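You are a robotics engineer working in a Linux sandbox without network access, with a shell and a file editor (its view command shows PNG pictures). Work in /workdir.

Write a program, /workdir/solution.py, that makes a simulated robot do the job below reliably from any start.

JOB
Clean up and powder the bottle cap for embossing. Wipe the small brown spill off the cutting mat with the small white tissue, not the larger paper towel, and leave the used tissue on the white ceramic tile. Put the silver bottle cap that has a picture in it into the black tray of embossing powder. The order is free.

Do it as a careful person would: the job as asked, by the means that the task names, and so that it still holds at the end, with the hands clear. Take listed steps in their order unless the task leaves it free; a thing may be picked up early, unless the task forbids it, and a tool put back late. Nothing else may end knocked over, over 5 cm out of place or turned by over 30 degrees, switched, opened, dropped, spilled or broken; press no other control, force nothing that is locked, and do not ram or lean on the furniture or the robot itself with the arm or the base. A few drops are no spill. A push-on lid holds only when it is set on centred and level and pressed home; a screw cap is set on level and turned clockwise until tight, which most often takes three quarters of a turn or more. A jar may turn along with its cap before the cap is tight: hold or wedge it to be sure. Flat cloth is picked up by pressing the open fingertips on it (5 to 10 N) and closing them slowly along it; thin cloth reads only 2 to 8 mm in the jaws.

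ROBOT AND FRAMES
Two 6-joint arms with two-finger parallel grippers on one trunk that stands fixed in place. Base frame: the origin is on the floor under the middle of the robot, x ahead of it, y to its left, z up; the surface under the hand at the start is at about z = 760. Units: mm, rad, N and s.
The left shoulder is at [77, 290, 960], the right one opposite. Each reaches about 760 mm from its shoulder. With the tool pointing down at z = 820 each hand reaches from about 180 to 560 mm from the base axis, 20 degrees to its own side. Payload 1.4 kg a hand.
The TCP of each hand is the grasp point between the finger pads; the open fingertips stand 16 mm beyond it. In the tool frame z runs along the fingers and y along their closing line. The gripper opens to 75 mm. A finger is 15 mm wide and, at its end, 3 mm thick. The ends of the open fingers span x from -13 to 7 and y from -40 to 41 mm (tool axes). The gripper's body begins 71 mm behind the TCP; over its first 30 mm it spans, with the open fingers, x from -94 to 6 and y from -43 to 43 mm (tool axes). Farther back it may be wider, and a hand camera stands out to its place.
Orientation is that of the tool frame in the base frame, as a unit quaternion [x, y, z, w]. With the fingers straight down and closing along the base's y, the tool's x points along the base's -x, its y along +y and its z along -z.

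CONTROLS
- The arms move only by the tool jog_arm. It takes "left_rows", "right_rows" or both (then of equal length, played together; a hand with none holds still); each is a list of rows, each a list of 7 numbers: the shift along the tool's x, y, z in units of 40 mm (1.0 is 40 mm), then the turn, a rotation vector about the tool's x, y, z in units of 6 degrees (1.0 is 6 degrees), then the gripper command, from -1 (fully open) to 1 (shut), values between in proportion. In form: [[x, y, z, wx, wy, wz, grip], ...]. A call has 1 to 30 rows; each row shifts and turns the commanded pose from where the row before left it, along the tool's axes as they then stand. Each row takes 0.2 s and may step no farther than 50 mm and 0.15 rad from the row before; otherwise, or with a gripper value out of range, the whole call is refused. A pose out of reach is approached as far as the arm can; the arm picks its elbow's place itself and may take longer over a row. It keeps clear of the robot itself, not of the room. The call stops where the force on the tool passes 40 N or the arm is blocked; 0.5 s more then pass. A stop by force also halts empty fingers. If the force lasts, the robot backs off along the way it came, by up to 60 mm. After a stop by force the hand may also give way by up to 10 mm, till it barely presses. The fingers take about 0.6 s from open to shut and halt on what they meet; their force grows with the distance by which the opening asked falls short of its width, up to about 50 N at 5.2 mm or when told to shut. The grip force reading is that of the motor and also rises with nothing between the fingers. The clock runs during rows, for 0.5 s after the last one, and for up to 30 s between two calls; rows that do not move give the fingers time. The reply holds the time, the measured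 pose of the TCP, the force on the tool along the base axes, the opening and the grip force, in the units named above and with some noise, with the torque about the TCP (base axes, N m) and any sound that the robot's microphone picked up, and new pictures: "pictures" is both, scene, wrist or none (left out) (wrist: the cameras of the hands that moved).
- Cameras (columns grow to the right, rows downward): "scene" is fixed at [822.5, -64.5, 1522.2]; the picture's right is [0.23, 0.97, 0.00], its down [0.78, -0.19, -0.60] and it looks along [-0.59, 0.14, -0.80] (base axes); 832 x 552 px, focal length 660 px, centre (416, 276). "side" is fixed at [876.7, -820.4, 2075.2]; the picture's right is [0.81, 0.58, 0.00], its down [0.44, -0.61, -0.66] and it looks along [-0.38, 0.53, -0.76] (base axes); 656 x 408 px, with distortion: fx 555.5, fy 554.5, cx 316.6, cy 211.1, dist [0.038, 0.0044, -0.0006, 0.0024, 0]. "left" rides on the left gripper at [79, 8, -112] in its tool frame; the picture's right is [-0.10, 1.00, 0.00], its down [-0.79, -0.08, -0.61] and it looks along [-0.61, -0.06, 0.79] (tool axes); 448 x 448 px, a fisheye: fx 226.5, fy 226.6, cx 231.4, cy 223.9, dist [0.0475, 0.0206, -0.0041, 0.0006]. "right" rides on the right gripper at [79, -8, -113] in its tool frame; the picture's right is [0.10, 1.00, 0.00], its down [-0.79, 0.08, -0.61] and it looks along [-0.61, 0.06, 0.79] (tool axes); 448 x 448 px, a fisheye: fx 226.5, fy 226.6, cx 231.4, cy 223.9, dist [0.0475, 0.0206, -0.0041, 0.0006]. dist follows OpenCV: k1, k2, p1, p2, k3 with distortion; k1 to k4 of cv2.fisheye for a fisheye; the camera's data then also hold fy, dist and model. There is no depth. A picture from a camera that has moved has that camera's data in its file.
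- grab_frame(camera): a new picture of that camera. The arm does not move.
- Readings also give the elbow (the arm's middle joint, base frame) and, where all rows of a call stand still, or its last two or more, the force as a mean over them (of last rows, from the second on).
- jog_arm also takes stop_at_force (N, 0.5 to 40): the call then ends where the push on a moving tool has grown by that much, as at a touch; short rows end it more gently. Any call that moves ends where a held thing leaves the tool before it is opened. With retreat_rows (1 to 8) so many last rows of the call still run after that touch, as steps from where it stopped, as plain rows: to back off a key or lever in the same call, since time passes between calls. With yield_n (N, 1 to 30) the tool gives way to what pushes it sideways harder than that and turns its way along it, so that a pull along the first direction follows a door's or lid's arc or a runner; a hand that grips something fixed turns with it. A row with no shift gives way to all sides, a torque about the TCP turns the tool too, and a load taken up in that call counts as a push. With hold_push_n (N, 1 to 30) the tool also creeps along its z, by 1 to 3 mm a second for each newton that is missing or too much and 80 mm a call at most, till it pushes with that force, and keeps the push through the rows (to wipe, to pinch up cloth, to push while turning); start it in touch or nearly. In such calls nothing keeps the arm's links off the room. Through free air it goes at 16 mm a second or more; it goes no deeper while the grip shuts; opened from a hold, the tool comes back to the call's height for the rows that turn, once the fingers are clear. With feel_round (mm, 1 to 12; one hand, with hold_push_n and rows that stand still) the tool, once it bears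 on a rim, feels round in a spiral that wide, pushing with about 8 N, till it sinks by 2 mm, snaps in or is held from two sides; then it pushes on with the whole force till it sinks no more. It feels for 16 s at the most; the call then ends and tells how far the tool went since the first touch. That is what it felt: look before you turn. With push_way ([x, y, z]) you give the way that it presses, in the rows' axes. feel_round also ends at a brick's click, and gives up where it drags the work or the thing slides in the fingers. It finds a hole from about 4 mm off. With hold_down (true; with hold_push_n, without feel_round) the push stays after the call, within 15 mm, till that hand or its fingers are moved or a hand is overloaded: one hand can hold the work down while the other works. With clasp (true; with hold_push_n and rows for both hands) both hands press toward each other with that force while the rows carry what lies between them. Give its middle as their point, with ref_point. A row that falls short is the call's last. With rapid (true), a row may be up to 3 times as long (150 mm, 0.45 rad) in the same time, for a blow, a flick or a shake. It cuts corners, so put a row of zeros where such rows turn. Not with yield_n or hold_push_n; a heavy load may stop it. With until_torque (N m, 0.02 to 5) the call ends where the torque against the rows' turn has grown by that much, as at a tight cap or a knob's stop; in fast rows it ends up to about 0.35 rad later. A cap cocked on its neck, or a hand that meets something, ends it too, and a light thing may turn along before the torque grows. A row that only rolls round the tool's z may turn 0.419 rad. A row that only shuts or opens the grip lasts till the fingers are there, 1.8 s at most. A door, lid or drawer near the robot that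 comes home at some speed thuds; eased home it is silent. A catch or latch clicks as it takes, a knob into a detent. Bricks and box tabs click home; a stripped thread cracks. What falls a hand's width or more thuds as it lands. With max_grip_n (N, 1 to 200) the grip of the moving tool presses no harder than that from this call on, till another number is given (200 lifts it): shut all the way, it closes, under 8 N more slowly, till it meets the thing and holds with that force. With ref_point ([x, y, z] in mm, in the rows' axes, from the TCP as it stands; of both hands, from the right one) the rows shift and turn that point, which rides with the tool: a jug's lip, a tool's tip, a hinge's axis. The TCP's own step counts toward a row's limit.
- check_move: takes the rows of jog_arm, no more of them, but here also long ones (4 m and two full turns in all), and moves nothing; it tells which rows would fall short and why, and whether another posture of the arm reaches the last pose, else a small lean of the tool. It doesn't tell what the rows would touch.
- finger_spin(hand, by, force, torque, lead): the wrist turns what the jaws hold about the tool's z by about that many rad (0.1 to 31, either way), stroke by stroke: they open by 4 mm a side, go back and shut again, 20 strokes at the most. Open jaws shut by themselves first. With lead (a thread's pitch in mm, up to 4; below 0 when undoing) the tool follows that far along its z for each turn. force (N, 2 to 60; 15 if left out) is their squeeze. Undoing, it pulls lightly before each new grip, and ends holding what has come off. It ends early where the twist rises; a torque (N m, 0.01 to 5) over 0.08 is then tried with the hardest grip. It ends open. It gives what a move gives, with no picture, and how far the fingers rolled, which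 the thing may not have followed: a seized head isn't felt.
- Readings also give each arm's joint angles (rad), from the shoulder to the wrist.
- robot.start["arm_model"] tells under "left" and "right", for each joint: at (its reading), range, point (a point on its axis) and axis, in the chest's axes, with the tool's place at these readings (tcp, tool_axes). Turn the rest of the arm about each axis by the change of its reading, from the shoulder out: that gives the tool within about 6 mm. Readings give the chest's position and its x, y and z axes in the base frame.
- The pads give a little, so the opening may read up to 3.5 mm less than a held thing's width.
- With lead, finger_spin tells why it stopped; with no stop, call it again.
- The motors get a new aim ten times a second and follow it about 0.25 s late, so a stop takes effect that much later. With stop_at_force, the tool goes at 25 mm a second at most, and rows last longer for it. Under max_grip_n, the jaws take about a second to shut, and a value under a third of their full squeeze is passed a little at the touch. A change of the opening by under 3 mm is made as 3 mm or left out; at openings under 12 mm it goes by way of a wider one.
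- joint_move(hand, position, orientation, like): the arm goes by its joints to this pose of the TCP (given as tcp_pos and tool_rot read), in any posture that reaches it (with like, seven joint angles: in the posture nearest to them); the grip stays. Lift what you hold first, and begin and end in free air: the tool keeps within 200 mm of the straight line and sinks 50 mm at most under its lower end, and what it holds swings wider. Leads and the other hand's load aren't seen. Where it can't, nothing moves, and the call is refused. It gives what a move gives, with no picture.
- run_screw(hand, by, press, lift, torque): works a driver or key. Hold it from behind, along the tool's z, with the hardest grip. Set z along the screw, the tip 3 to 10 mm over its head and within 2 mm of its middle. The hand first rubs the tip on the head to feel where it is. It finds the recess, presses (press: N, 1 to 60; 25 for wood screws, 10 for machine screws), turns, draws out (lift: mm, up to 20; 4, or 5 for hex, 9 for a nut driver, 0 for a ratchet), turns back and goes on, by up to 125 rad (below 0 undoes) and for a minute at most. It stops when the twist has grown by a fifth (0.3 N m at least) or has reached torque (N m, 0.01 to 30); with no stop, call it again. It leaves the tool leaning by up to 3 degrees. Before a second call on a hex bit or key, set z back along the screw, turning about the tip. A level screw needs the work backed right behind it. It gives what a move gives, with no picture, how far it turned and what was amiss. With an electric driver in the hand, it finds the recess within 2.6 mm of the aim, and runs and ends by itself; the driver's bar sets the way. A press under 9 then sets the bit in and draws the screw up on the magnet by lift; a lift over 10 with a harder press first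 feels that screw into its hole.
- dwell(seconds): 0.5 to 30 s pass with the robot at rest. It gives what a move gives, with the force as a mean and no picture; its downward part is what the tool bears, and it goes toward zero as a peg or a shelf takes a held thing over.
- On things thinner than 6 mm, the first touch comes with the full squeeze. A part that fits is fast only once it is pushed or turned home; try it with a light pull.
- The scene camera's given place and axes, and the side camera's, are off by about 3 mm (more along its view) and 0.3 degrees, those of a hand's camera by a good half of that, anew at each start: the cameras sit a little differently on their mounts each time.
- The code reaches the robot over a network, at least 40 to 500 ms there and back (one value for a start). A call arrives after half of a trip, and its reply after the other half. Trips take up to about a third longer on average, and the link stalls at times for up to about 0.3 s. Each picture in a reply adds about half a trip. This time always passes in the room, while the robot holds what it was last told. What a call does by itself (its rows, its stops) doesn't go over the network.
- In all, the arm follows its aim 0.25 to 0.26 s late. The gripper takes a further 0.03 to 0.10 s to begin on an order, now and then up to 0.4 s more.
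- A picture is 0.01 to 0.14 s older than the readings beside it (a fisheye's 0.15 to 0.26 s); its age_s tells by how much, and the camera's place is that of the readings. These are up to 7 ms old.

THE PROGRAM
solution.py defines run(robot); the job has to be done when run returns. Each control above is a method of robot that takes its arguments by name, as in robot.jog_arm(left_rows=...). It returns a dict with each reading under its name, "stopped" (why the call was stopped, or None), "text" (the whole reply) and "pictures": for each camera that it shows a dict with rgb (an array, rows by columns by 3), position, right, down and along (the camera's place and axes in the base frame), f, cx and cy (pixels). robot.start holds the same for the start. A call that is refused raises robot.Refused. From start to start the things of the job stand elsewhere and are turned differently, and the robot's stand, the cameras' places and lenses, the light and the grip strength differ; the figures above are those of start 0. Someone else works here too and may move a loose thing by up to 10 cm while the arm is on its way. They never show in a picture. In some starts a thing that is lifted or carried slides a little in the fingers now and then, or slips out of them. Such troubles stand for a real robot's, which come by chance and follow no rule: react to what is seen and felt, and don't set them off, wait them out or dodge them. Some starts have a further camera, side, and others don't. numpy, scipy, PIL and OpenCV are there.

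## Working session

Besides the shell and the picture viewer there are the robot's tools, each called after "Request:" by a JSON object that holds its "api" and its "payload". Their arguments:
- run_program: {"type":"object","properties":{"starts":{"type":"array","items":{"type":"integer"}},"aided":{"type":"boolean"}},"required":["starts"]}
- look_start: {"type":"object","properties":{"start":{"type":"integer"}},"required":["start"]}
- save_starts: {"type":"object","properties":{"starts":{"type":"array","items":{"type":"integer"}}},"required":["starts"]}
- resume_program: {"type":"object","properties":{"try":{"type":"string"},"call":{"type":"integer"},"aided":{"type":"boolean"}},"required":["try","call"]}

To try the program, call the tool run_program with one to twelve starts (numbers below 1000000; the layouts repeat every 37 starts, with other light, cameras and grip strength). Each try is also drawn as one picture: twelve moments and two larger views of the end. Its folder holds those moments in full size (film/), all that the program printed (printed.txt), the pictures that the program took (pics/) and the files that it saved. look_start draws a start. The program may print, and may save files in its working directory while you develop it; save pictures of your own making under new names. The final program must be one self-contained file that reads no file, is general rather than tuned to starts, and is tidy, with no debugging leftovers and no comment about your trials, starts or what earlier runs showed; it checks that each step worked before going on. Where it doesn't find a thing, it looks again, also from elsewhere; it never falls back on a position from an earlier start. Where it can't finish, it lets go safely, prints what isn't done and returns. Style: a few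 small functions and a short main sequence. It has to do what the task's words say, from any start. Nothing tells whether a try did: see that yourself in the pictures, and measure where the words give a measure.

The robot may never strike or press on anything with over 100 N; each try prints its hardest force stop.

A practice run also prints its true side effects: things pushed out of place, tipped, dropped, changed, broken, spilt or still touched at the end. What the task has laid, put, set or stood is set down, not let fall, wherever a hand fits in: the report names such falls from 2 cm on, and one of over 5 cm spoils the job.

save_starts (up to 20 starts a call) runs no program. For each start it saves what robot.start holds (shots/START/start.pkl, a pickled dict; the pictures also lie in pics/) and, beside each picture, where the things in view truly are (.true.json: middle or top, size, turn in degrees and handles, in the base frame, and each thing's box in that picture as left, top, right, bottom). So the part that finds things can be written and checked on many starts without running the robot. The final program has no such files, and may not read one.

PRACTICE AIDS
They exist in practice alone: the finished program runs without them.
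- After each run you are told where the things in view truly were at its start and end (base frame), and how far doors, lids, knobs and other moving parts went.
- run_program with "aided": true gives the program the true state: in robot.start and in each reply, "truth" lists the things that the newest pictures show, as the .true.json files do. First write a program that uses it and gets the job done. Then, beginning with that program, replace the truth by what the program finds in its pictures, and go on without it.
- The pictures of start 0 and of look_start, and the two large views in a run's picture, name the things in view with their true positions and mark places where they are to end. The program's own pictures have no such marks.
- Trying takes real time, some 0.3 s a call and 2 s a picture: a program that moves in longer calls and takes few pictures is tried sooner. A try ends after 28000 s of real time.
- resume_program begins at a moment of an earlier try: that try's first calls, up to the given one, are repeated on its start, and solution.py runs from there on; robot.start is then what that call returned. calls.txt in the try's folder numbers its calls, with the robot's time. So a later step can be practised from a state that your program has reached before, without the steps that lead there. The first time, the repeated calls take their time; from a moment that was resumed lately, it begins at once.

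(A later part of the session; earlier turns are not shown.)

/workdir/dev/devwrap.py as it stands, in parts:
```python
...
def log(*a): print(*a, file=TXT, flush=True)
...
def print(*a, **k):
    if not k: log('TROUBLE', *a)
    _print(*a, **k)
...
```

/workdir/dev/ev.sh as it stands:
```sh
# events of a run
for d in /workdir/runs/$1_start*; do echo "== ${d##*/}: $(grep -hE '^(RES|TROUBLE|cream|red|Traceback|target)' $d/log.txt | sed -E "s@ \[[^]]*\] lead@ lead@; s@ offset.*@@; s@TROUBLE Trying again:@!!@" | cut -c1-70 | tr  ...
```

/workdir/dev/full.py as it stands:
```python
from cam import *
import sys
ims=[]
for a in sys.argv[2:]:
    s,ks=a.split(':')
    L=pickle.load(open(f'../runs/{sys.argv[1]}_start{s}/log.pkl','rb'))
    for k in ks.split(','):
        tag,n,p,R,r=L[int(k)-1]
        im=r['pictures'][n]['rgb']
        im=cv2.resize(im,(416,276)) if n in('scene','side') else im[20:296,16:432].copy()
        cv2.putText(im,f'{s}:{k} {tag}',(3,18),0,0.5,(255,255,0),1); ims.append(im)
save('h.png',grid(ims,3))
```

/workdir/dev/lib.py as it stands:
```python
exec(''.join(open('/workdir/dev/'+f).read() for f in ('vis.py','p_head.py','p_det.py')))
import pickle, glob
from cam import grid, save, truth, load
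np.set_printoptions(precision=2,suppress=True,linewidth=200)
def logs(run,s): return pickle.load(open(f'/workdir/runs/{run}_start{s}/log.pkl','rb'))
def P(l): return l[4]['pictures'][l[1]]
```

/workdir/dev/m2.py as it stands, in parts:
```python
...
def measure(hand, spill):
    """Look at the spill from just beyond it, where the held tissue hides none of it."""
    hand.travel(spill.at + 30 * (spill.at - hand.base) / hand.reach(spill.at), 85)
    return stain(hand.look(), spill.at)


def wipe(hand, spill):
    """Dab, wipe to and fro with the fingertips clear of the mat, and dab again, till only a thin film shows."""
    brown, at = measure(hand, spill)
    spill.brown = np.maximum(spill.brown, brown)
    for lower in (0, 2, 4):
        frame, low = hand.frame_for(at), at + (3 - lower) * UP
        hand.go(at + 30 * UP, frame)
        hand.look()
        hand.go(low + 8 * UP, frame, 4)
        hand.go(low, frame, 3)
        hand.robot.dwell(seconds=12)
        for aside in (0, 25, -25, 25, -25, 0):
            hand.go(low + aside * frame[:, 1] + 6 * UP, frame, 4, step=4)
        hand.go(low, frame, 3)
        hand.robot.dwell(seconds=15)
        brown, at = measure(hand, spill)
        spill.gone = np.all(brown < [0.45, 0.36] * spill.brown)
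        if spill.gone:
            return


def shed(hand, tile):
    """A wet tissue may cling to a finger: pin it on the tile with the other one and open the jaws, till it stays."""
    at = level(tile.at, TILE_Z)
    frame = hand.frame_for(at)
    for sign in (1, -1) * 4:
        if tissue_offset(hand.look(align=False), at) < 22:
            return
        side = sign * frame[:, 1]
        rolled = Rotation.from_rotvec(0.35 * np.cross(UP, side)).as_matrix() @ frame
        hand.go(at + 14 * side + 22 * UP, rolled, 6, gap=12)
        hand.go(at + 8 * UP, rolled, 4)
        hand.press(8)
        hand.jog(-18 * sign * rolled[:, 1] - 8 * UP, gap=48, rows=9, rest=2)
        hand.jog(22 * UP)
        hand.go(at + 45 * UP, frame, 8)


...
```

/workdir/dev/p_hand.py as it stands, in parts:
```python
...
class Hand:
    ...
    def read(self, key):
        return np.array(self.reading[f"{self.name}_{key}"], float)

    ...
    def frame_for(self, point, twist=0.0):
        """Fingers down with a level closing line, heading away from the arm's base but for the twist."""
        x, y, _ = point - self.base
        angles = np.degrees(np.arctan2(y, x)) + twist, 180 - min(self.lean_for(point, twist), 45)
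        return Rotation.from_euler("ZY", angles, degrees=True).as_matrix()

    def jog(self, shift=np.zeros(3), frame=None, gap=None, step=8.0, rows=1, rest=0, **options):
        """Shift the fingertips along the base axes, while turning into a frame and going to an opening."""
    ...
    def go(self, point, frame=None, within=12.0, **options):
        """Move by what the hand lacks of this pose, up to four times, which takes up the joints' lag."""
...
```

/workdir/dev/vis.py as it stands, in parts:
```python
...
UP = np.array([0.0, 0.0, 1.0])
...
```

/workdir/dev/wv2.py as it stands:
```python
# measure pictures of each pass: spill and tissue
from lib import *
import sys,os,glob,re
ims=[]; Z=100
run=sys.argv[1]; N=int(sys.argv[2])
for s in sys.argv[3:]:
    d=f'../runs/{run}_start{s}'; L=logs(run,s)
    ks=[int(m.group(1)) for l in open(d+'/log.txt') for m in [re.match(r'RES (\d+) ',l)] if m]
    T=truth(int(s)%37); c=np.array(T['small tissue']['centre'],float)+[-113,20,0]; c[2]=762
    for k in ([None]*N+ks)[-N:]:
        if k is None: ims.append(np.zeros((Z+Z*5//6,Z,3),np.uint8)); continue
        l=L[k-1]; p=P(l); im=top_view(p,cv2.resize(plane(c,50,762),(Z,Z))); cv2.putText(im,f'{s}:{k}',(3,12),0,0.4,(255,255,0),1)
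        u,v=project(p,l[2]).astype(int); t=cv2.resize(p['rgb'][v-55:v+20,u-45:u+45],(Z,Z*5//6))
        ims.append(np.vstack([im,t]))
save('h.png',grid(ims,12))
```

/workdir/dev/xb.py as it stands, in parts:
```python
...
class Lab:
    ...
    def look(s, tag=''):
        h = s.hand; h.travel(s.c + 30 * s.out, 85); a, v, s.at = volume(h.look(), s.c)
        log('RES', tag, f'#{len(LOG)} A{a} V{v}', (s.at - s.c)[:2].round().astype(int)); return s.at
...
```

Request:
{"api": "run_program", "payload": {"starts": [124,125,126,127,129,130,131,133,134,154,111,112]}}

```text
start 124: the program ran to its end; ended at 184 s after 93 calls; force stops 0; side effects: wipe is still touched; picture: runs/068_start124/film.png
truly, at the start (base frame, mm): small tissue middle [565.0, -139.0, 763.0], its own corners [[529.0, -129.0, 762.0], [546.0, -171.0, 762.0], [601.0, -149.0, 762.0], [585.0, -107.0, 762.0]], 100% lying open; ceramic tile top [300.0, -200.0, 767.0], turned -93.0 degrees; picture bottle cap middle [509.0, -43.0, 764.0], turned 138.0 degrees; powder tray middle [481.0, 161.0, 783.0], turned 125.0 degrees; ceramic tile middle [300.0, -200.0, 763.0], turned -90.0 degrees; circle punch middle [583.0, -293.0, 787.0], turned 78.0 degrees; punch lever middle [588.0, -322.0, 797.0], turned to -0.0 degrees (shut 0.0, open 14.0); ink pad lid middle [662.0, -98.0, 775.0], turned 59.0 degrees; embossing ink pad middle [662.0, -98.0, 768.0], turned 59.0 degrees; blank bottle cap middle [637.0, -322.0, 776.0], turned -90.0 degrees
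truly, at the end (base frame, mm): small tissue middle [48.0, -597.0, 960.0], its own corners [[48.0, -585.0, 958.0], [38.0, -592.0, 957.0], [52.0, -616.0, 958.0], [57.0, -611.0, 956.0]], 21% lying open; ceramic tile top [300.0, -200.0, 767.0], turned -93.0 degrees; picture bottle cap middle [509.0, -43.0, 764.0], turned 138.0 degrees; powder tray middle [481.0, 161.0, 783.0], turned 125.0 degrees
truly, parts that move: punch lever turns from 0 (shut) to 14 (open) degrees: -0 at the start, -0 to -0 on the way, -0 at the end; tweezers leaf turns from 0 (shut) to 5 (open) degrees: -0 at the start, -0 to -0 on the way, -0 at the end; heat tool switch slides from 0 (shut) to 12 (open) mm: 0 at the start, 0 to 0 on the way, 0 at the end; lighter trigger slides from 0 (shut) to 8 (open) mm: -0 at the start, -0 to -0 on the way, -0 at the end; lighter safety switch slides from 0 (shut) to 5 (open) mm: 0 at the start, 0 to 0 on the way, 0 at the end

start 125: the program ran to its end; ended at 196 s after 97 calls; force stops 0; side effects: wipe is still touched; picture: runs/068_start125/film.png
truly, at the start (base frame, mm): small tissue middle [615.0, -139.0, 763.0], its own corners [[579.0, -129.0, 762.0], [596.0, -171.0, 762.0], [651.0, -149.0, 762.0], [635.0, -107.0, 762.0]], 100% lying open; ceramic tile top [350.0, -200.0, 767.0], turned -93.0 degrees; picture bottle cap middle [597.0, -179.0, 764.0], turned -131.0 degrees; powder tray middle [573.0, 163.0, 783.0], turned -85.0 degrees; ceramic tile middle [350.0, -200.0, 763.0], turned -90.0 degrees; circle punch middle [633.0, -293.0, 787.0], turned 78.0 degrees; punch lever middle [638.0, -322.0, 797.0], turned to -0.0 degrees (shut 0.0, open 14.0)
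truly, at the end (base frame, mm): small tissue middle [71.0, -563.0, 956.0], its own corners [[71.0, -546.0, 955.0], [65.0, -548.0, 955.0], [73.0, -578.0, 940.0], [80.0, -570.0, 951.0]], 19% lying open; ceramic tile top [350.0, -200.0, 767.0], turned -93.0 degrees; picture bottle cap middle [597.0, -179.0, 764.0], turned -132.0 degrees; powder tray middle [573.0, 163.0, 783.0], turned -85.0 degrees
truly, parts that move: punch lever turns from 0 (shut) to 14 (open) degrees: -0 at the start, -0 to -0 on the way, -0 at the end; tweezers leaf turns from 0 (shut) to 5 (open) degrees: -0 at the start, -0 to -0 on the way, -0 at the end; lighter safety switch slides from 0 (shut) to 5 (open) mm: 0 at the start, 0 to 0 on the way, 0 at the end; lighter trigger slides from 0 (shut) to 8 (open) mm: -0 at the start, -0 to -0 on the way, -0 at the end

start 126: the program ran to its end; ended at 191 s after 98 calls; force stops 0; side effects: wipe is still touched; picture: runs/068_start126/film.png
truly, at the start (base frame, mm): small tissue middle [565.0, -89.0, 763.0], its own corners [[529.0, -79.0, 762.0], [546.0, -121.0, 762.0], [601.0, -99.0, 762.0], [585.0, -57.0, 762.0]], 100% lying open; ceramic tile top [300.0, -150.0, 767.0], turned -93.0 degrees; picture bottle cap middle [469.0, 56.0, 764.0], turned 60.0 degrees; powder tray middle [493.0, 248.0, 783.0], turned 153.0 degrees; ceramic tile middle [300.0, -150.0, 763.0], turned -90.0 degrees; circle punch middle [583.0, -243.0, 787.0], turned 78.0 degrees; punch lever middle [588.0, -272.0, 797.0], turned to -0.0 degrees (shut 0.0, open 14.0); teaspoon middle [502.0, 420.0, 768.0], turned 0.0 degrees; blank bottle cap middle [637.0, -272.0, 776.0], turned -90.0 degrees; tweezers middle [478.0, -458.0,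 764.0], turned 0.0 degrees; ink pad lid middle [662.0, -48.0, 775.0], turned 59.0 degrees; embossing ink pad middle [662.0, -48.0, 768.0], turned 59.0 degrees; tweezers leaf middle [480.0, -464.0, 764.0], turned to -0.0 degrees (shut 0.0, open 5.0)
truly, at the end (base frame, mm): small tissue middle [51.0, -595.0, 955.0], its own corners [[54.0, -577.0, 951.0], [43.0, -578.0, 953.0], [43.0, -611.0, 953.0], [57.0, -612.0, 950.0]], 21% lying open; ceramic tile top [300.0, -150.0, 767.0], turned -93.0 degrees; picture bottle cap middle [469.0, 56.0, 764.0], turned 60.0 degrees; powder tray middle [493.0, 248.0, 783.0], turned 153.0 degrees
truly, parts that move: punch lever turns from 0 (shut) to 14 (open) degrees: -0 at the start, -0 to -0 on the way, -0 at the end; tweezers leaf turns from 0 (shut) to 5 (open) degrees: -0 at the start, -0 to -0 on the way, -0 at the end; heat tool switch slides from 0 (shut) to 12 (open) mm: 0 at the start, 0 to 0 on the way, 0 at the end; lighter safety switch slides from 0 (shut) to 5 (open) mm: 0 at the start, 0 to 0 on the way, 0 at the end; lighter trigger slides from 0 (shut) to 8 (open) mm: -0 at the start, -0 to -0 on the way, -0 at the end

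start 127: the program ran to its end; ended at 207 s after 99 calls; force stops 0; side effects: wipe is still touched; picture: runs/068_start127/film.png
truly, at the start (base frame, mm): small tissue middle [615.0, -139.0, 763.0], its own corners [[579.0, -129.0, 762.0], [596.0, -171.0, 762.0], [651.0, -149.0, 762.0], [635.0, -107.0, 762.0]], 100% lying open; ceramic tile top [350.0, -200.0, 767.0], turned -93.0 degrees; picture bottle cap middle [620.0, -13.0, 764.0], turned -37.0 degrees; powder tray middle [543.0, 204.0, 783.0], turned 41.0 degrees; ceramic tile middle [350.0, -200.0, 763.0], turned -90.0 degrees; circle punch middle [633.0, -293.0, 787.0], turned 78.0 degrees; punch lever middle [638.0, -322.0, 797.0], turned to -0.0 degrees (shut 0.0, open 14.0)
truly, at the end (base frame, mm): small tissue middle [58.0, -573.0, 955.0], its own corners [[64.0, -564.0, 954.0], [51.0, -562.0, 955.0], [51.0, -586.0, 950.0], [64.0, -582.0, 949.0]], 15% lying open; ceramic tile top [350.0, -200.0, 767.0], turned -93.0 degrees; picture bottle cap middle [620.0, -13.0, 764.0], turned -37.0 degrees; powder tray middle [543.0, 204.0, 783.0], turned 41.0 degrees
truly, parts that move: punch lever turns from 0 (shut) to 14 (open) degrees: -0 at the start, -0 to -0 on the way, -0 at the end; tweezers leaf turns from 0 (shut) to 5 (open) degrees: -0 at the start, -0 to -0 on the way, -0 at the end; lighter safety switch slides from 0 (shut) to 5 (open) mm: 0 at the start, 0 to 0 on the way, 0 at the end; lighter trigger slides from 0 (shut) to 8 (open) mm: -0 at the start, -0 to -0 on the way, -0 at the end

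start 129: the program ran to its end; ended at 230 s after 98 calls; force stops 0; side effects: wipe is still touched; picture: runs/068_start129/film.png
truly, at the start (base frame, mm): small tissue middle [565.0, -39.0, 763.0], its own corners [[529.0, -29.0, 762.0], [546.0, -71.0, 762.0], [601.0, -49.0, 762.0], [585.0, -7.0, 762.0]], 100% lying open; ceramic tile top [300.0, -100.0, 767.0], turned -93.0 degrees; picture bottle cap middle [570.0, 95.0, 764.0], turned -66.0 degrees; powder tray middle [515.0, 244.0, 783.0], turned -99.0 degrees; ceramic tile middle [300.0, -100.0, 763.0], turned -90.0 degrees; punch lever middle [589.0, -222.0, 797.0], turned to -0.0 degrees (shut 0.0, open 14.0); circle punch middle [583.0, -193.0, 787.0], turned 78.0 degrees
truly, at the end (base frame, mm): small tissue middle [75.0, -563.0, 955.0], its own corners [[74.0, -554.0, 954.0], [67.0, -548.0, 955.0], [74.0, -573.0, 953.0], [83.0, -577.0, 954.0]], 19% lying open; ceramic tile top [300.0, -100.0, 767.0], turned -93.0 degrees; picture bottle cap middle [570.0, 95.0, 764.0], turned -66.0 degrees; powder tray middle [515.0, 244.0, 783.0], turned -99.0 degrees; tea light middle [460.0, -620.0, 772.0], turned -90.0 degrees
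truly, parts that move: punch lever turns from 0 (shut) to 14 (open) degrees: -0 at the start, -0 to -0 on the way, -0 at the end; tweezers leaf turns from 0 (shut) to 5 (open) degrees: -0 at the start, -0 to -0 on the way, -0 at the end; heat tool switch slides from 0 (shut) to 12 (open) mm: 0 at the start, 0 to 0 on the way, 0 at the end; lighter safety switch slides from 0 (shut) to 5 (open) mm: 0 at the start, 0 to 0 on the way, 0 at the end; lighter trigger slides from 0 (shut) to 8 (open) mm: -0 at the start, -0 to -0 on the way, -0 at the end

start 130: the program ran to its end; ended at 186 s after 101 calls; force stops 0; side effects: wipe is still touched; picture: runs/068_start130/film.png
truly, at the start (base frame, mm): small tissue middle [565.0, -139.0, 763.0], its own corners [[529.0, -129.0, 762.0], [546.0, -171.0, 762.0], [601.0, -149.0, 762.0], [585.0, -107.0, 762.0]], 100% lying open; ceramic tile top [300.0, -200.0, 767.0], turned -93.0 degrees; picture bottle cap middle [537.0, -95.0, 764.0], turned 27.0 degrees; powder tray middle [471.0, 67.0, 783.0], turned 96.0 degrees; ceramic tile middle [300.0, -200.0, 763.0], turned -90.0 degrees; punch lever middle [588.0, -322.0, 797.0], turned to -0.0 degrees (shut 0.0, open 14.0); circle punch middle [583.0, -293.0, 787.0], turned 78.0 degrees; tweezers middle [478.0, -508.0, 764.0], turned 0.0 degrees; tweezers leaf middle [480.0, -514.0, 764.0], turned to -0.0 degrees (shut 0.0, open 5.0); wooden block middle [670.0, -336.0, 768.0], turned -12.0 degrees; ink pad lid middle [662.0, -98.0, 775.0], turned 59.0 degrees
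truly, at the end (base frame, mm): small tissue middle [64.0, -566.0, 954.0], its own corners [[68.0, -555.0, 954.0], [64.0, -556.0, 952.0], [62.0, -580.0, 949.0], [68.0, -577.0, 955.0]], 18% lying open; ceramic tile top [300.0, -200.0, 767.0], turned -93.0 degrees; picture bottle cap middle [537.0, -95.0, 764.0], turned 27.0 degrees; powder tray middle [471.0, 67.0, 783.0], turned 96.0 degrees
truly, parts that move: punch lever turns from 0 (shut) to 14 (open) degrees: -0 at the start, -0 to -0 on the way, -0 at the end; tweezers leaf turns from 0 (shut) to 5 (open) degrees: -0 at the start, -0 to -0 on the way, -0 at the end; heat tool switch slides from 0 (shut) to 12 (open) mm: 0 at the start, 0 to 0 on the way, 0 at the end; lighter safety switch slides from 0 (shut) to 5 (open) mm: 0 at the start, 0 to 0 on the way, 0 at the end; lighter trigger slides from 0 (shut) to 8 (open) mm: -0 at the start, -0 to -0 on the way, -0 at the end

start 131: the program ran to its end; ended at 221 s after 112 calls; force stops 0; side effects: wipe is still touched; picture: runs/068_start131/film.png
truly, at the start (base frame, mm): small tissue middle [615.0, -89.0, 763.0], its own corners [[579.0, -79.0, 762.0], [596.0, -121.0, 762.0], [651.0, -99.0, 762.0], [635.0, -57.0, 762.0]], 100% lying open; ceramic tile top [350.0, -150.0, 767.0], turned -93.0 degrees; picture bottle cap middle [588.0, 39.0, 764.0], turned 96.0 degrees; powder tray middle [529.0, 246.0, 783.0], turned 50.0 degrees; ceramic tile middle [350.0, -150.0, 763.0], turned -90.0 degrees; punch lever middle [638.0, -272.0, 797.0], turned to -0.0 degrees (shut 0.0, open 14.0); circle punch middle [633.0, -243.0, 787.0], turned 78.0 degrees; tweezers middle [528.0, -458.0, 764.0], turned 0.0 degrees
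truly, at the end (base frame, mm): small tissue middle [65.0, -579.0, 960.0], its own corners [[68.0, -570.0, 956.0], [55.0, -573.0, 956.0], [60.0, -591.0, 956.0], [74.0, -592.0, 957.0]], 18% lying open; ceramic tile top [350.0, -150.0, 767.0], turned -93.0 degrees; picture bottle cap middle [588.0, 39.0, 764.0], turned 96.0 degrees; powder tray middle [529.0, 246.0, 783.0], turned 50.0 degrees
truly, parts that move: punch lever turns from 0 (shut) to 14 (open) degrees: -0 at the start, -0 to -0 on the way, -0 at the end; tweezers leaf turns from 0 (shut) to 5 (open) degrees: -0 at the start, -0 to -0 on the way, -0 at the end; heat tool switch slides from 0 (shut) to 12 (open) mm: 0 at the start, 0 to 0 on the way, 0 at the end; lighter safety switch slides from 0 (shut) to 5 (open) mm: 0 at the start, 0 to 0 on the way, 0 at the end; lighter trigger slides from 0 (shut) to 8 (open) mm: -0 at the start, -0 to -0 on the way, -0 at the end

start 133: the program ran to its end; ended at 160 s after 89 calls; force stops 0; side effects: wipe is still touched; picture: runs/068_start133/film.png
truly, at the start (base frame, mm): small tissue middle [565.0, -139.0, 763.0], its own corners [[529.0, -129.0, 762.0], [546.0, -171.0, 762.0], [601.0, -149.0, 762.0], [585.0, -107.0, 762.0]], 100% lying open; ceramic tile top [300.0, -200.0, 767.0], turned -93.0 degrees; picture bottle cap middle [544.0, -73.0, 764.0], turned -123.0 degrees; powder tray middle [510.0, 82.0, 783.0], turned -90.0 degrees; ceramic tile middle [300.0, -200.0, 763.0], turned -90.0 degrees; punch lever middle [588.0, -322.0, 797.0], turned to -0.0 degrees (shut 0.0, open 14.0); circle punch middle [583.0, -293.0, 787.0], turned 78.0 degrees; tweezers middle [478.0, -508.0, 764.0], turned 0.0 degrees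; tweezers leaf middle [480.0, -514.0, 764.0], turned to -0.0 degrees (shut 0.0, open 5.0); blank bottle cap middle [637.0, -322.0, 776.0], turned -90.0 degrees; wooden block middle [670.0, -336.0, 768.0], turned -12.0 degrees; ink pad lid middle [662.0, -98.0, 775.0], turned 59.0 degrees; embossing ink pad middle [662.0, -98.0, 768.0], turned 59.0 degrees
truly, at the end (base frame, mm): small tissue middle [71.0, -567.0, 958.0], its own corners [[78.0, -547.0, 954.0], [73.0, -563.0, 955.0], [76.0, -593.0, 954.0], [75.0, -584.0, 956.0]], 23% lying open; ceramic tile top [300.0, -200.0, 767.0], turned -93.0 degrees; picture bottle cap middle [544.0, -73.0, 764.0], turned -123.0 degrees; powder tray middle [510.0, 82.0, 783.0], turned -90.0 degrees
truly, parts that move: punch lever turns from 0 (shut) to 14 (open) degrees: -0 at the start, -0 to -0 on the way, -0 at the end; tweezers leaf turns from 0 (shut) to 5 (open) degrees: -0 at the start, -0 to -0 on the way, -0 at the end; heat tool switch slides from 0 (shut) to 12 (open) mm: 0 at the start, 0 to 0 on the way, 0 at the end; lighter safety switch slides from 0 (shut) to 5 (open) mm: 0 at the start, 0 to 0 on the way, 0 at the end

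start 134: the program ran to its end; ended at 189 s after 102 calls; force stops 0; side effects: wipe is still touched; picture: runs/068_start134/film.png
truly, at the start (base frame, mm): small tissue middle [565.0, -89.0, 763.0], its own corners [[529.0, -79.0, 762.0], [546.0, -121.0, 762.0], [601.0, -99.0, 762.0], [585.0, -57.0, 762.0]], 100% lying open; ceramic tile top [300.0, -150.0, 767.0], turned -93.0 degrees; picture bottle cap middle [576.0, -32.0, 764.0], turned 29.0 degrees; powder tray middle [493.0, 211.0, 783.0], turned -47.0 degrees; ceramic tile middle [300.0, -150.0, 763.0], turned -90.0 degrees; punch lever middle [588.0, -272.0, 797.0], turned to -0.0 degrees (shut 0.0, open 14.0); circle punch middle [583.0, -243.0, 787.0], turned 78.0 degrees; tweezers middle [478.0, -458.0, 764.0], turned 0.0 degrees; blank bottle cap middle [637.0, -272.0, 776.0], turned -90.0 degrees; tweezers leaf middle [480.0, -464.0, 764.0], turned to -0.0 degrees (shut 0.0, open 5.0)
truly, at the end (base frame, mm): small tissue middle [73.0, -553.0, 958.0], its own corners [[74.0, -537.0, 956.0], [66.0, -538.0, 956.0], [69.0, -562.0, 959.0], [79.0, -570.0, 958.0]], 16% lying open; ceramic tile top [300.0, -150.0, 767.0], turned -93.0 degrees; picture bottle cap middle [576.0, -32.0, 764.0], turned 29.0 degrees; powder tray middle [493.0, 211.0, 783.0], turned -47.0 degrees
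truly, parts that move: punch lever turns from 0 (shut) to 14 (open) degrees: -0 at the start, -0 to -0 on the way, -0 at the end; tweezers leaf turns from 0 (shut) to 5 (open) degrees: -0 at the start, -0 to -0 on the way, -0 at the end; heat tool switch slides from 0 (shut) to 12 (open) mm: 0 at the start, 0 to 0 on the way, 0 at the end; lighter safety switch slides from 0 (shut) to 5 (open) mm: 0 at the start, 0 to 0 on the way, 0 at the end; lighter trigger slides from 0 (shut) to 8 (open) mm: -0 at the start, -0 to -0 on the way, -0 at the end

start 154: the program ran to its end; ended at 193 s after 108 calls; force stops 0; side effects: wipe is still touched; picture: runs/068_start154/film.png
truly, at the start (base frame, mm): small tissue middle [565.0, -38.0, 763.0], its own corners [[529.0, -29.0, 762.0], [546.0, -71.0, 763.0], [601.0, -47.0, 762.0], [584.0, -6.0, 762.0]], 100% lying open; ceramic tile top [300.0, -100.0, 767.0], turned -93.0 degrees; picture bottle cap middle [574.0, -75.0, 764.0], turned -139.0 degrees; powder tray middle [469.0, 235.0, 783.0], turned 166.0 degrees; ceramic tile middle [300.0, -100.0, 763.0], turned -90.0 degrees; punch lever middle [588.0, -222.0, 797.0], turned to -0.0 degrees (shut 0.0, open 14.0); circle punch middle [583.0, -193.0, 787.0], turned 78.0 degrees; tweezers middle [478.0, -408.0, 764.0], turned 0.0 degrees; tweezers leaf middle [480.0, -414.0, 764.0], turned to -0.0 degrees (shut 0.0, open 5.0); blank bottle cap middle [637.0, -222.0, 776.0], turned -90.0 degrees; ink pad lid middle [662.0, 2.0, 775.0], turned 59.0 degrees; wooden block middle [670.0, -236.0, 768.0], turned -12.0 degrees; embossing ink pad middle [662.0, 2.0, 768.0], turned 59.0 degrees
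truly, at the end (base frame, mm): small tissue middle [51.0, -590.0, 956.0], its own corners [[53.0, -579.0, 953.0], [42.0, -573.0, 955.0], [43.0, -608.0, 951.0], [60.0, -604.0, 954.0]], 24% lying open; ceramic tile top [300.0, -100.0, 767.0], turned -93.0 degrees; picture bottle cap middle [574.0, -75.0, 764.0], turned -139.0 degrees; powder tray middle [469.0, 235.0, 783.0], turned 166.0 degrees
truly, parts that move: punch lever turns from 0 (shut) to 14 (open) degrees: -0 at the start, -0 to -0 on the way, -0 at the end; tweezers leaf turns from 0 (shut) to 5 (open) degrees: -0 at the start, -0 to -0 on the way, -0 at the end; heat tool switch slides from 0 (shut) to 12 (open) mm: 0 at the start, 0 to 0 on the way, 0 at the end; lighter safety switch slides from 0 (shut) to 5 (open) mm: 0 at the start, 0 to 0 on the way, 0 at the end; lighter trigger slides from 0 (shut) to 8 (open) mm: -0 at the start, -0 to -0 on the way, -0 at the end

start 111: the program ran to its end; ended at 203 s after 107 calls; force stops 0; side effects: wipe is still touched; picture: runs/068_start111/film.png
truly, at the start (base frame, mm): small tissue middle [565.0, -39.0, 763.0], its own corners [[529.0, -29.0, 762.0], [546.0, -71.0, 762.0], [601.0, -49.0, 762.0], [585.0, -7.0, 762.0]], 100% lying open; ceramic tile top [300.0, -100.0, 767.0], turned -93.0 degrees; picture bottle cap middle [523.0, 26.0, 764.0], turned -7.0 degrees; powder tray middle [466.0, 165.0, 783.0], turned -1.0 degrees; ceramic tile middle [300.0, -100.0, 763.0], turned -90.0 degrees; punch lever middle [588.0, -222.0, 797.0], turned to -0.0 degrees (shut 0.0, open 14.0); circle punch middle [583.0, -193.0, 787.0], turned 78.0 degrees; tweezers middle [478.0, -408.0, 764.0], turned 0.0 degrees;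 tweezers leaf middle [480.0, -414.0, 764.0], turned to -0.0 degrees (shut 0.0, open 5.0); blank bottle cap middle [637.0, -222.0, 776.0], turned -90.0 degrees; wooden block middle [670.0, -236.0, 768.0], turned -12.0 degrees
truly, at the end (base frame, mm): small tissue middle [63.0, -574.0, 956.0], its own corners [[62.0, -562.0, 955.0], [56.0, -571.0, 955.0], [59.0, -584.0, 954.0], [73.0, -587.0, 948.0]], 19% lying open; ceramic tile top [300.0, -100.0, 767.0], turned -93.0 degrees; picture bottle cap middle [523.0, 26.0, 764.0], turned -7.0 degrees; powder tray middle [466.0, 165.0, 783.0], turned -1.0 degrees; tea light middle [460.0, -620.0, 772.0], turned -90.0 degrees
truly, parts that move: punch lever turns from 0 (shut) to 14 (open) degrees: -0 at the start, -0 to -0 on the way, -0 at the end; tweezers leaf turns from 0 (shut) to 5 (open) degrees: -0 at the start, -0 to -0 on the way, -0 at the end; heat tool switch slides from 0 (shut) to 12 (open) mm: 0 at the start, 0 to 0 on the way, 0 at the end; lighter safety switch slides from 0 (shut) to 5 (open) mm: 0 at the start, 0 to 0 on the way, 0 at the end

start 112: the program ran to its end; ended at 171 s after 94 calls; force stops 0; side effects: wipe is still touched; picture: runs/068_start112/film.png
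truly, at the start (base frame, mm): small tissue middle [565.0, -39.0, 763.0], its own corners [[529.0, -29.0, 762.0], [546.0, -71.0, 762.0], [601.0, -49.0, 762.0], [585.0, -7.0, 762.0]], 100% lying open; ceramic tile top [300.0, -100.0, 767.0], turned -93.0 degrees; picture bottle cap middle [564.0, 98.0, 764.0], turned 133.0 degrees; powder tray middle [473.0, 301.0, 783.0], turned 25.0 degrees; ceramic tile middle [300.0, -100.0, 763.0], turned -90.0 degrees; circle punch middle [583.0, -193.0, 787.0], turned 78.0 degrees; punch lever middle [588.0, -222.0, 797.0], turned to -0.0 degrees (shut 0.0, open 14.0); ink pad lid middle [662.0, 2.0, 775.0], turned 59.0 degrees; embossing ink pad middle [662.0, 2.0, 768.0], turned 59.0 degrees
truly, at the end (base frame, mm): small tissue middle [60.0, -586.0, 957.0], its own corners [[69.0, -578.0, 954.0], [51.0, -572.0, 956.0], [58.0, -596.0, 963.0], [54.0, -595.0, 955.0]], 20% lying open; ceramic tile top [300.0, -100.0, 767.0], turned -93.0 degrees; picture bottle cap middle [564.0, 98.0, 764.0], turned 133.0 degrees; powder tray middle [473.0, 301.0, 783.0], turned 25.0 degrees
truly, parts that move: punch lever turns from 0 (shut) to 14 (open) degrees: -0 at the start, -0 to -0 on the way, -0 at the end; tweezers leaf turns from 0 (shut) to 5 (open) degrees: -0 at the start, -0 to -0 on the way, -0 at the end; heat tool switch slides from 0 (shut) to 12 (open) mm: 0 at the start, 0 to 0 on the way, 0 at the end; lighter safety switch slides from 0 (shut) to 5 (open) mm: 0 at the start, 0 to 0 on the way, 0 at the end; lighter trigger slides from 0 (shut) to 8 (open) mm: -0 at the start, -0 to -0 on the way, -0 at the end
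```

```bash
cd /workdir/dev; sh ev.sh 068 300 | sed 's/target[^|]*|//' | sed 's/RES //g' | sort -k4 -t' '; python wv2.py 068 4 125 126 133 112 130 131 154 111 124 127 129 134 >/dev/null; sed -i 's/for k in (ks+\[None\]\*N)\[:N\]/for k in ([None]*N+ks)[-N:]/' wv2.py; python wv2.py 068 4 125 126 133 112 130 131 154 111 124 127 129 134
```

```text
== 068_start126: variant 1|9 634 1.28|11 309 0.53|13 194 0.40|15 182 0.38|17 218 0.30|
== 068_start133: variant 1|9 650 1.28|11 299 0.57|13 173 0.51|15 132 0.32|17 175 0.32|
== 068_start125: variant 1|9 664 1.29|11 272 0.42|13 143 0.39|15 142 0.40|17 194 0.27|
== 068_start112: variant 1|9 760 1.43|11 298 0.40|13 128 0.44|15 141 0.36|17 212 0.28|
== 068_start131: variant 2|9 630 1.26|11 148 0.36|13 132 0.36|15 148 0.35|17 172 0.28|
== 068_start154: variant 2|9 663 1.25|11 230 0.39|13 215 0.37|15 203 0.34|17 224 0.31|
== 068_start130: variant 2|9 672 1.34|11 240 0.39|13 184 0.36|15 157 0.38|17 191 0.36|
== 068_start111: variant 2|9 697 1.32|11 273 0.42|13 262 0.39|15 237 0.35|17 259 0.33|
== 068_start124: variant 3|10 650 1.31|12 173 0.38|14 161 0.33|16 206 0.32|18 231 0.26|
== 068_start134: variant 3|9 617 1.25|11 146 0.47|13 88 0.29|15 157 0.28|17 188 0.25|
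== 068_start127: variant 3|9 690 1.31|11 206 0.52|13 129 0.39|15 106 0.34|17 112 0.29|
== 068_start129: variant 3|9 724 1.43|11 115 0.31|13 134 0.22|15 150 0.21|17 171 0.24|
```

View /workdir/dev/h.png

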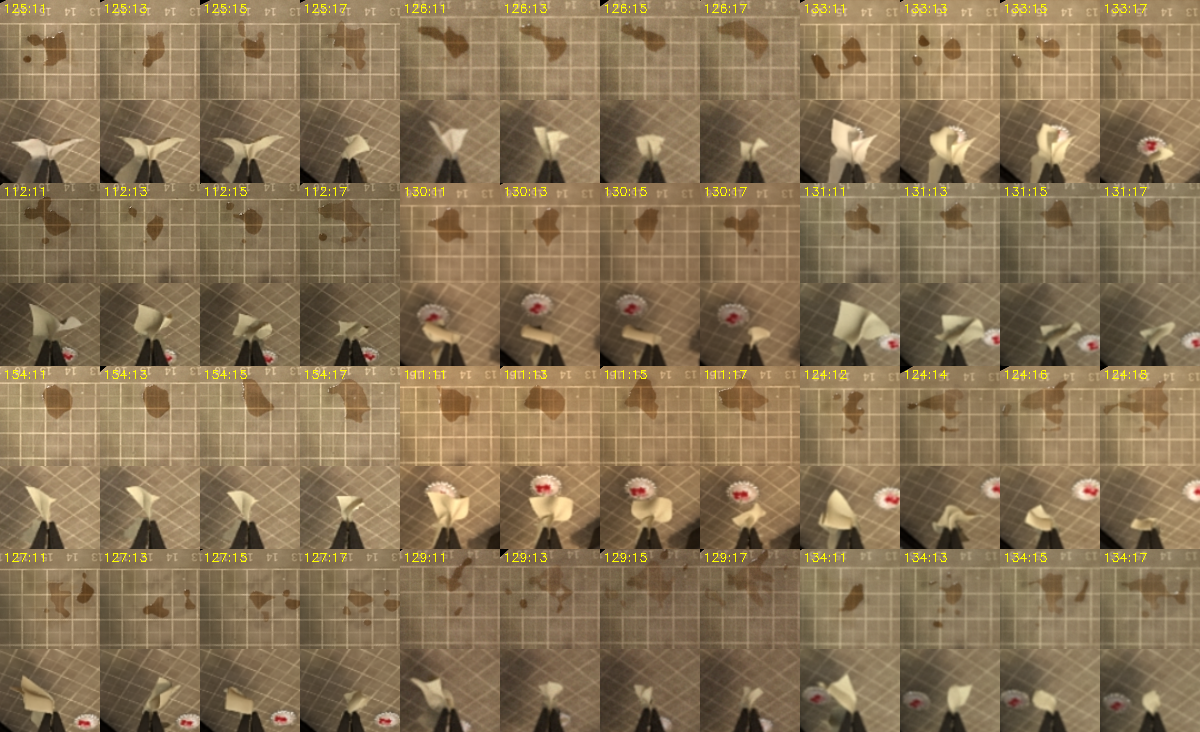

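```bash
cd /workdir/dev; python - <<'E'
s=open('m2.py').read()
a=s.index('def wipe('); b=s.index('def shed(')
s=s[:a]+'''def rub(hand, at, height):
    """Let the tissue soak on a place, then wipe to and fro with the fingertips this far clear of the mat."""
    frame = hand.frame_for(at)
    hand.go(at + 30 * UP, frame)
    hand.look()
    hand.go(at + 16 * UP, frame, 4)
    hand.go(at + (height + 2) * UP, frame, 2)
    hand.robot.dwell(seconds=4)
    for ahead, aside in ((0, 42), (8, -42), (16, 42), (8, -42)):
        hand.jog(at + [ahead, aside, height] - hand.tip, frame, step=10)
    hand.jog(30 * UP, step=15)


def wipe(hand, spill):
    """Wipe twice, and then a little lower for as long as more than a thin film shows."""
    brown, at = measure(hand, spill)
    spill.brown = np.maximum(spill.brown, brown)
    rub(hand, at, 4)
    for height in (4, 3, 2.5):
        rub(hand, at, height)
        spill.gone = np.all(measure(hand, spill)[0] < [0.4, 0.34] * spill.brown)
        if spill.gone:
            return


'''+s[b:]
open('m2.py','w').write(s)
E
for s in 126 130 131; do echo == $s; grep -B7 "cap is not in" ../runs/065_start$s/log.txt | cut -c1-175; done
```

```text
== 126
#26 l pick/approach       look at [470.3  29.1 799.4] [-33.9  20.9   0.1] match 0.69 0.00 err [-4.3 -2.3 -4.8] [ 3.6  4.5 -0.6]
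    l pick/approach       t=235 at [466.9  31.3 780.6] [-33.5  19.8  -0.1] off [-0.1 -1.7  0.6] F [ 0.3 -0.7  2.3] gap 45.0 0.1 
    l pick/approach       t=236 at [467.6  31.6 767.6] [-33.3  20.1   0.1] off [ 0.6 -1.4 -0.4] F [-1.8  0.1  3. ] gap 45.0 0.0 
    l approach/press      t=238 at [467.3  31.1 766.9] [-33.4  21.   -0. ] off - F [ 3.5 -2.1  7.6] gap 45.0 0.2 
target cap [467.  33. 762.] lead -1.3 lean 21 offset [0. 0. 0.]
    l powder_ca/pick      t=261 at [469.5  29.6 767.1] [-33.1  22.1  -0. ] off - F [-0.6 -0.1  6.4] gap 0.0 27.0 
    l powder_ca/pick      t=262 at [469.5  29.6 767.1] [-33.1  22.1  -0. ] off - F [-0.4  0.7  6.9] gap 0.0 27.2 
TROUBLE Trying again: the cap is not in the fingers
== 130
    r pick/approach       t=210 at [ 541.7 -101.7  779.9] [22.3 20.1  0.2] off [-0.3  0.3 -0.1] F [-4.6 -0.6  2.2] gap 43.2 0.0 
    r pick/approach       t=211 at [ 542.9 -100.6  768.3] [22.4 20.1  0.3] off [0.9 1.4 0.3] F [-1.7 -1.2  2.1] gap 43.2 0.1 
    r approach/press      t=213 at [ 541.7 -100.8  764.4] [22.4 20.9 -0.3] off - F [2.9 1.8 6.3] gap 46.1 0.0 
    r approach/press      t=215 at [ 541.8 -101.2  764. ] [22.4 21.1 -0.3] off - F [-0.5  0.8  8.7] gap 46.1 0.1 
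target cap [ 542. -102.  762.] lead -0.1 lean 21 offset [0. 0. 0.]
    r powder_ca/pick      t=226 at [ 543.2 -101.   764. ] [22.3 21.6 -0.3] off - F [-5.3 -2.1  7.1] gap 31.6 4.9 
    r powder_ca/pick      t=227 at [ 543.9 -100.4  765.9] [22.4 21.9 -0.4] off - F [-0.3 -0.3 -1.8] gap 16.2 0.0 stopped in row 3 (right hand): the held thing left the tool; t
TROUBLE Trying again: the cap is not in the fingers
== 131
    l pick/rise           t=262 at [569.3  43.7 828.4] [-26.7  27.4   0. ] off [ -5.9   3.2 -13.6] F [ 1.6  0.3 -2.1] gap 32.2 13.2 
    l pick/rise           t=264 at [574.9  41.1 841.6] [-26.8  29.8  -0. ] off [-0.3  0.6 -0.4] F [-3.4  1.6 -1. ] gap 32.2 14.2 
    l put/travel          t=266 at [486.8 120.6 845.6] [14.3 20.5 -0.6] off [ 1.  -5.3  3.6] F [ 9.7 -4.5  0.6] gap 31.2 13.9 
#28 l powder_ca/put       look at [486.8 120.6 845.6] [14.3 20.5 -0.6] match 0.84 0.00 err [-6.  -0.2  2.4] [ 1.5 -2.5 -1.2]
tray [3.6 3.8 0. ]
    l put/set_down        t=271 at [519.6 247.7 823. ] [-5.7 21.1  0.2] off [-0.3  1.9  8. ] F [-7.4  0.   0. ] gap 31.2 14.1 
    l put/set_down        t=274 at [519.7 245.7 797.3] [-7.1 20.  -0.1] off [-0.2 -0.1  2.3] F [-0.6  0.2 -0.3] gap 11.2 0.1 stopped in row 4 (left hand): the held thing left 
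TROUBLE Trying again: the cap is not in the fingers
```

```bash
cd /workdir/dev; grep -E "look at|found|target|TROUB|PLAN" ../runs/065_start126/log.txt | tail -22 | cut -c1-170; python full.py 065 126:23,25,26,27,29,30
```

```text
#18 r clean_up/locate     look at [ 270.4 -165.5  882.3] [32.9 20.1 -0.1] match 0.87 0.00 err [-3.2  5.   3.1] [ 0.3 -3.1  0.7]
found tile [ 296.  -149.5  767. ]
#20 l powder_ca/locate    look at [462.  252.1 887.5] [-7.  19.9  0.4] match -1.00 -1.00 err [0. 0. 0.] [0. 0. 0.]
found tray [510.7 239.5 786. ]
#23 l pick/locate         look at [435.6  70.4 882.4] [-31.4  14.7   0.7] match 0.67 0.00 err [-2.8 -2.3 -1.1] [ 3.3  5.1 -0.4]
found cap [467.  33. 764.]
PLAN left 0 [467.  33. 764.]
#25 l pick/approach       look at [466.   34.2 817. ] [-33.6  19.9   0.8] match 0.69 0.00 err [-3.3 -0.8 -4.7] [ 3.5  4.4 -0.4]
#26 l pick/approach       look at [470.3  29.1 799.4] [-33.9  20.9   0.1] match 0.69 0.00 err [-4.3 -2.3 -4.8] [ 3.6  4.5 -0.6]
target cap [467.  33. 762.] lead -1.3 lean 21 offset [0. 0. 0.]
TROUBLE Trying again: the cap is not in the fingers
#27 l powder_ca/locate    look at [481.1 244.  879.8] [-7.7 20.2 -0.3] match 0.69 0.00 err [-4.3 -2.3 -4.8] [ 3.6  4.5 -0.6]
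found tray [492.3 247.3 786. ]
#29 l pick/locate         look at [444.5  51.  884.7] [-33.   20.4  -0. ] match 0.67 0.00 err [-3.  -1.8 -4.4] [ 3.4  4.7 -0.4]
found cap [446.5  41.6 764. ]
PLAN left -15 [446.5  41.6 764. ]
#31 l pick/approach       look at [449.9  40.6 825.7] [-49.1  20.5   0.3] match 0.65 0.00 err [-2.4 -0.6 -4.2] [ 3.5  4.4 -0.4]
#32 l pick/approach       look at [447.6  41.8 795.4] [-49.2  19.9   0.2] match 0.68 0.00 err [-1.3  0.3 -4.2] [ 3.5  4.6 -0.4]
target cap [446.5  41.6 762. ] lead 3.3 lean 21 offset [-1.8  0.8  0. ]
#33 l powder_ca/put       look at [462.3 133.7 844.3] [15.1 20.  -0.2] match 0.68 0.00 err [-1.3  0.3 -4.2] [ 3.5  4.6 -0.4]
#34 l powder_ca/locate    look at [468.8 241.6 887.6] [-8.  20.9 -0. ] match 0.68 0.00 err [-1.3  0.3 -4.2] [ 3.5  4.6 -0.4]
found tray [495.5 248.5 786. ]
```

View /workdir/dev/h.png

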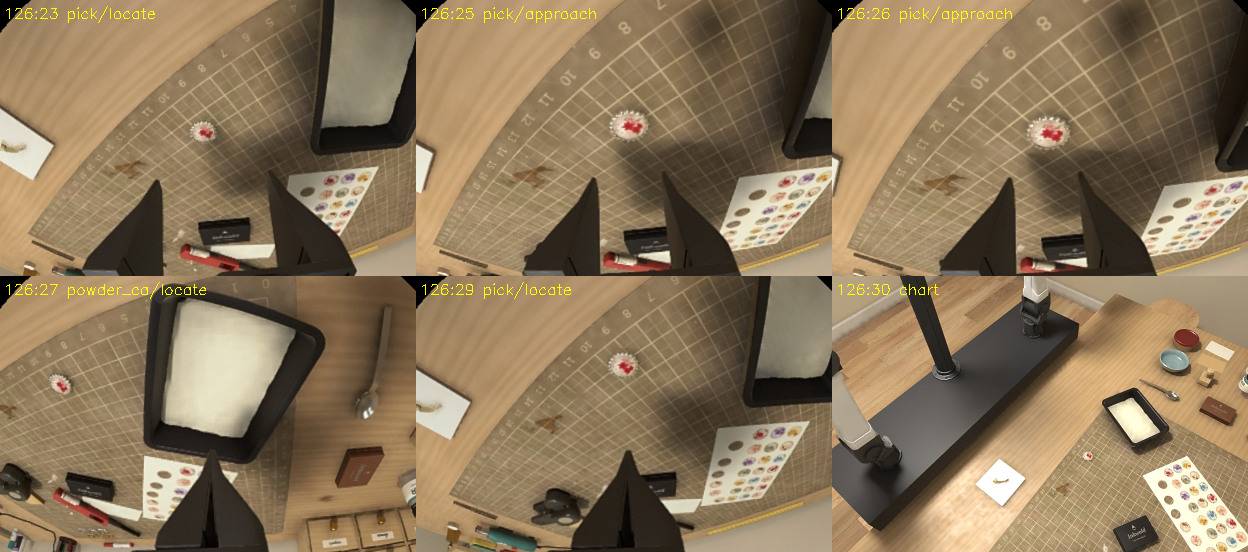

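```bash
cd /workdir/dev; cat > gl.py <<'E'
import glob,re,numpy as np
rows=[]
for d in sorted(glob.glob('../runs/*_start*')):
    if int(d[8:11])<36: continue
    try: T=open(d+'/log.txt').read().split('\n')
    except Exception: continue
    idx=[i for i,l in enumerate(T) if l.startswith('target cap')]
    for i in idx:
        m=re.match(r'target cap \[([^]]*)\] lead (\S+) lean (\S+)',T[i])
        if not m: continue
        at=np.array(m[1].split(),float); res='ok'; 
        for j in range(i+1,min(i+7,len(T))):
            if 'not in the fingers' in T[j] and 'pick' in T[j-1]:
                res='MISS'
                nx=[l for l in T[j:] if l.startswith('found cap')]
                if nx:
                    q=np.array(re.search(r'\[([^]]*)\]',nx[0])[1].split(),float); yaw=np.radians(float(re.findall(r'\[([^]]*)\]',T[i-1])[1].split()[0]))
                    res+=' %+.0f'%((q-at)[:2]@[np.cos(yaw),np.sin(yaw)])
        rows.append((float(m[2]),int(m[3]),d[8:].replace('_start',':'),res))
rows.sort()
print(len(rows)); print(' | '.join('%.1f/%d%s'%(r[0],r[1],'' if r[3]=='ok' else ' '+r[3]+' '+r[2]) for r in rows))
E
python gl.py
```

```text
41
-1.3/21 MISS -22 065:126 | -0.4/29 | -0.1/21 | -0.1/21 MISS -21 065:130 | -0.1/22 | 0.0/21 | -0.0/28 MISS -52 045:21 | 0.3/21 | 0.5/21 | 0.6/21 MISS -22 045:21 | 0.7/21 | 0.9/21 | 1.0/21 | 1.1/21 | 1.1/21 | 1.2/21 | 1.2/32 | 1.2/36 | 1.3/21 | 1.3/31 | 1.4/21 | 1.4/21 | 1.4/21 | 1.5/21 | 1.6/27 | 1.8/27 | 2.0/43 | 2.1/23 | 2.1/24 | 2.1/40 | 2.2/27 | 2.2/27 | 2.4/21 | 2.4/29 | 2.8/39 | 3.2/21 | 3.2/24 | 3.3/21 | 3.3/21 | 3.6/45 | 5.0/20
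```

```bash
cd /workdir/dev; sed -n 12,40p x11.py | cut -c1-260; for d in ../runs/04[0-4]_start*; do grep -hE "^RES" $d/log.txt 2>/dev/null | cut -c5-60 | tr '\n' '|' | cut -c1-900; echo; done | grep -v '^$'
```

```text
        hand.go(level(at, MAT_Z + 34), frame, 8)
        f = find_cap(hand.look(), at, 60)
        if not f: raise Trouble('gone')
        at = level(f.at, MAT_Z); aim = at - lead * out
        hand.go(aim + 18 * UP, frame, 8); hand.go(aim + 7 * UP, frame, 3); hand.press(14)
        real = (at - hand.tip) @ out
        info = ['lean %.0f' % angles(hand.frame)[1], 'lead %.1f' % real, 'z %.1f' % (hand.tip[2] - MAT_Z), 'sq', squeeze]
        try:
            hand.jog(gap=0, rows=14, rest=3, max_grip_n=4)
            hand.held = cap
            info += ['close', hand.read('finger_gap'), hand.read('gripper_force')]
            if squeeze > 4:
                hand.jog(rest=4, max_grip_n=squeeze); info += ['firm', hand.read('finger_gap'), hand.read('gripper_force')]
            hand.jog(24 * UP); hand.go(level(home, MAT_Z + 35), hand.frame_for(home), step=12); info += ['up', hand.read('finger_gap'), hand.read('gripper_force')]
            for d in (-50, 50): hand.jog(d * out + 15 * UP, step=25)
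            for d in (50, -50): hand.jog(d * frame[:, 1] - 15 * UP, step=25)
            info += ['OK', hand.read('finger_gap'), hand.read('gripper_force')]
            frame = hand.frame_for(home)
            hand.go(home + 12 * UP, frame, 6); hand.go(home + 2 * UP, frame, 4); hand.held = None; hand.jog(gap=48, rows=4, rest=2); at = home
        except Trouble as e: info += ['LOST']; hand.held = None; at = level(hand.tip, MAT_Z)
        log('RES', *info); return at
    at = locate(hands, cap).at; hands[0].park(); hand.travel(at, 80)
    for i in range(22):
        lean = (3, 10, 20, 30)[i % 4]
        lead = rng.uniform(*{3: (0, 13), 10: (0, 11), 20: (-1, 6), 30: (-1, 4)}[lean])
        try: at = grip(at, lean, lead, (4, 12, 30)[i % 3])
        except Trouble as e:
            log('RES', e); hand.lean_for = auto; hand.held = None
            cap.at = at; at = locate(hands, cap).at; hands[0].park(); hand.travel(at, 80)
[ 313. -165.  797.]|[ 312. -160.  772.]|
[ 318. -108.  792.]|[312. -97. 770.]|
lean 36 lead 13.6 z -0.8 sq 4 close 0.0 40.8 LOST|lean 32 lead 3.2 z 0.2 sq 12 close 32.2 7.6 firm 32.2 7.|lean 21 lead 4.2 z -1.0 sq 30 close 32.2 6.0 firm 31.6 2|lean 31 lead 5.6 z -0.7 sq 4 close 31.4 5.8 up 31.6 6.4 |lean 3 lead 7.2 z -0.7 sq 12 close 31.6 6.0 firm 31.6 10|lean 10 lead 7.4 z -0.4 sq 30 close 38.4 2.2 firm 31.1 2|lean 20 lead 6.5 z 0.0 sq 4 close 31.9 2.8 up 31.4 5.1 O|lean 31 lead 4.9 z -0.9 sq 12 close 31.4 6.5 firm 31.4 1|lean 4 lead 11.5 z -0.7 sq 30 close 31.4 6.8 firm 31.1 2|lean 10 lead 13.4 z -0.8 sq 4 close 35.3 2.6 up 31.4 6.0|lean 21 lead 1.5 z -0.4 sq 12 close 31.4 6.3 firm 31.4 1|lean 32 lead 3.4 z -0.2 sq 30 close 31.4 7.8 firm 30.8 3|lean 4 lead 6.6 z -0.5 sq 4 close 31.6 3.4 up 31.6 3.0 O|lean 10 lead 5.6 z -0.5 sq 12 close 33.9 2.2 firm 31.4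 1|lean 21 lead 1.7 z -0.9 sq 30 close 31.4 7.0 firm 31.1 2|lean 31 lead 7.3 z -1.2 sq 4 close 31.6 6.2 up 31.6 
lean 32 lead 1.6 z 1.5 sq 4 close 31.2 3.6 LOST|lean 29 lead 6.6 z 1.8 sq 12 close 29.8 3.6 firm 27.2 8.|lean 30 lead 3.8 z 0.9 sq 30 close 31.6 6.5 firm 30.8 27|gone|lean 29 lead 12.4 z 1.4 sq 12 close 0.0 35.8 LOST|lean 26 lead 0.8 z 1.8 sq 30 close 31.6 6.8 firm 31.0 27|lean 21 lead 7.7 z 0.5 sq 4 close 31.6 6.4 up 31.6 6.1 O|lean 31 lead 2.4 z 1.0 sq 12 close 31.6 6.3 firm 31.4 10|lean 4 lead 5.3 z 0.2 sq 30 close 31.6 3.5 firm 31.0 27.|gone|
lean 40 lead 4.1 z 2.5 sq 4 close 31.8 7.7 LOST|gone|
lean 28 lead 13.5 z -1.6 sq 4 close 0.0 29.1 LOST|lean 23 lead 9.9 z -1.9 sq 12 close 0.0 25.6 LOST|lean 26 lead 3.4 z -1.9 sq 30 close 32.3 6.1 LOST|lean 31 lead 5.1 z -1.8 sq 4 close 28.9 5.7 LOST|lean 30 lead 9.3 z -2.9 sq 12 close 25.5 2.8 LOST|lean 31 lead 7.4 z -1.7 sq 30 close 28.9 5.1 LOST|lean 34 lead 4.2 z -2.0 sq 4 close 31.2 2.4 LOST|the right hand did not come down on the mat|
```

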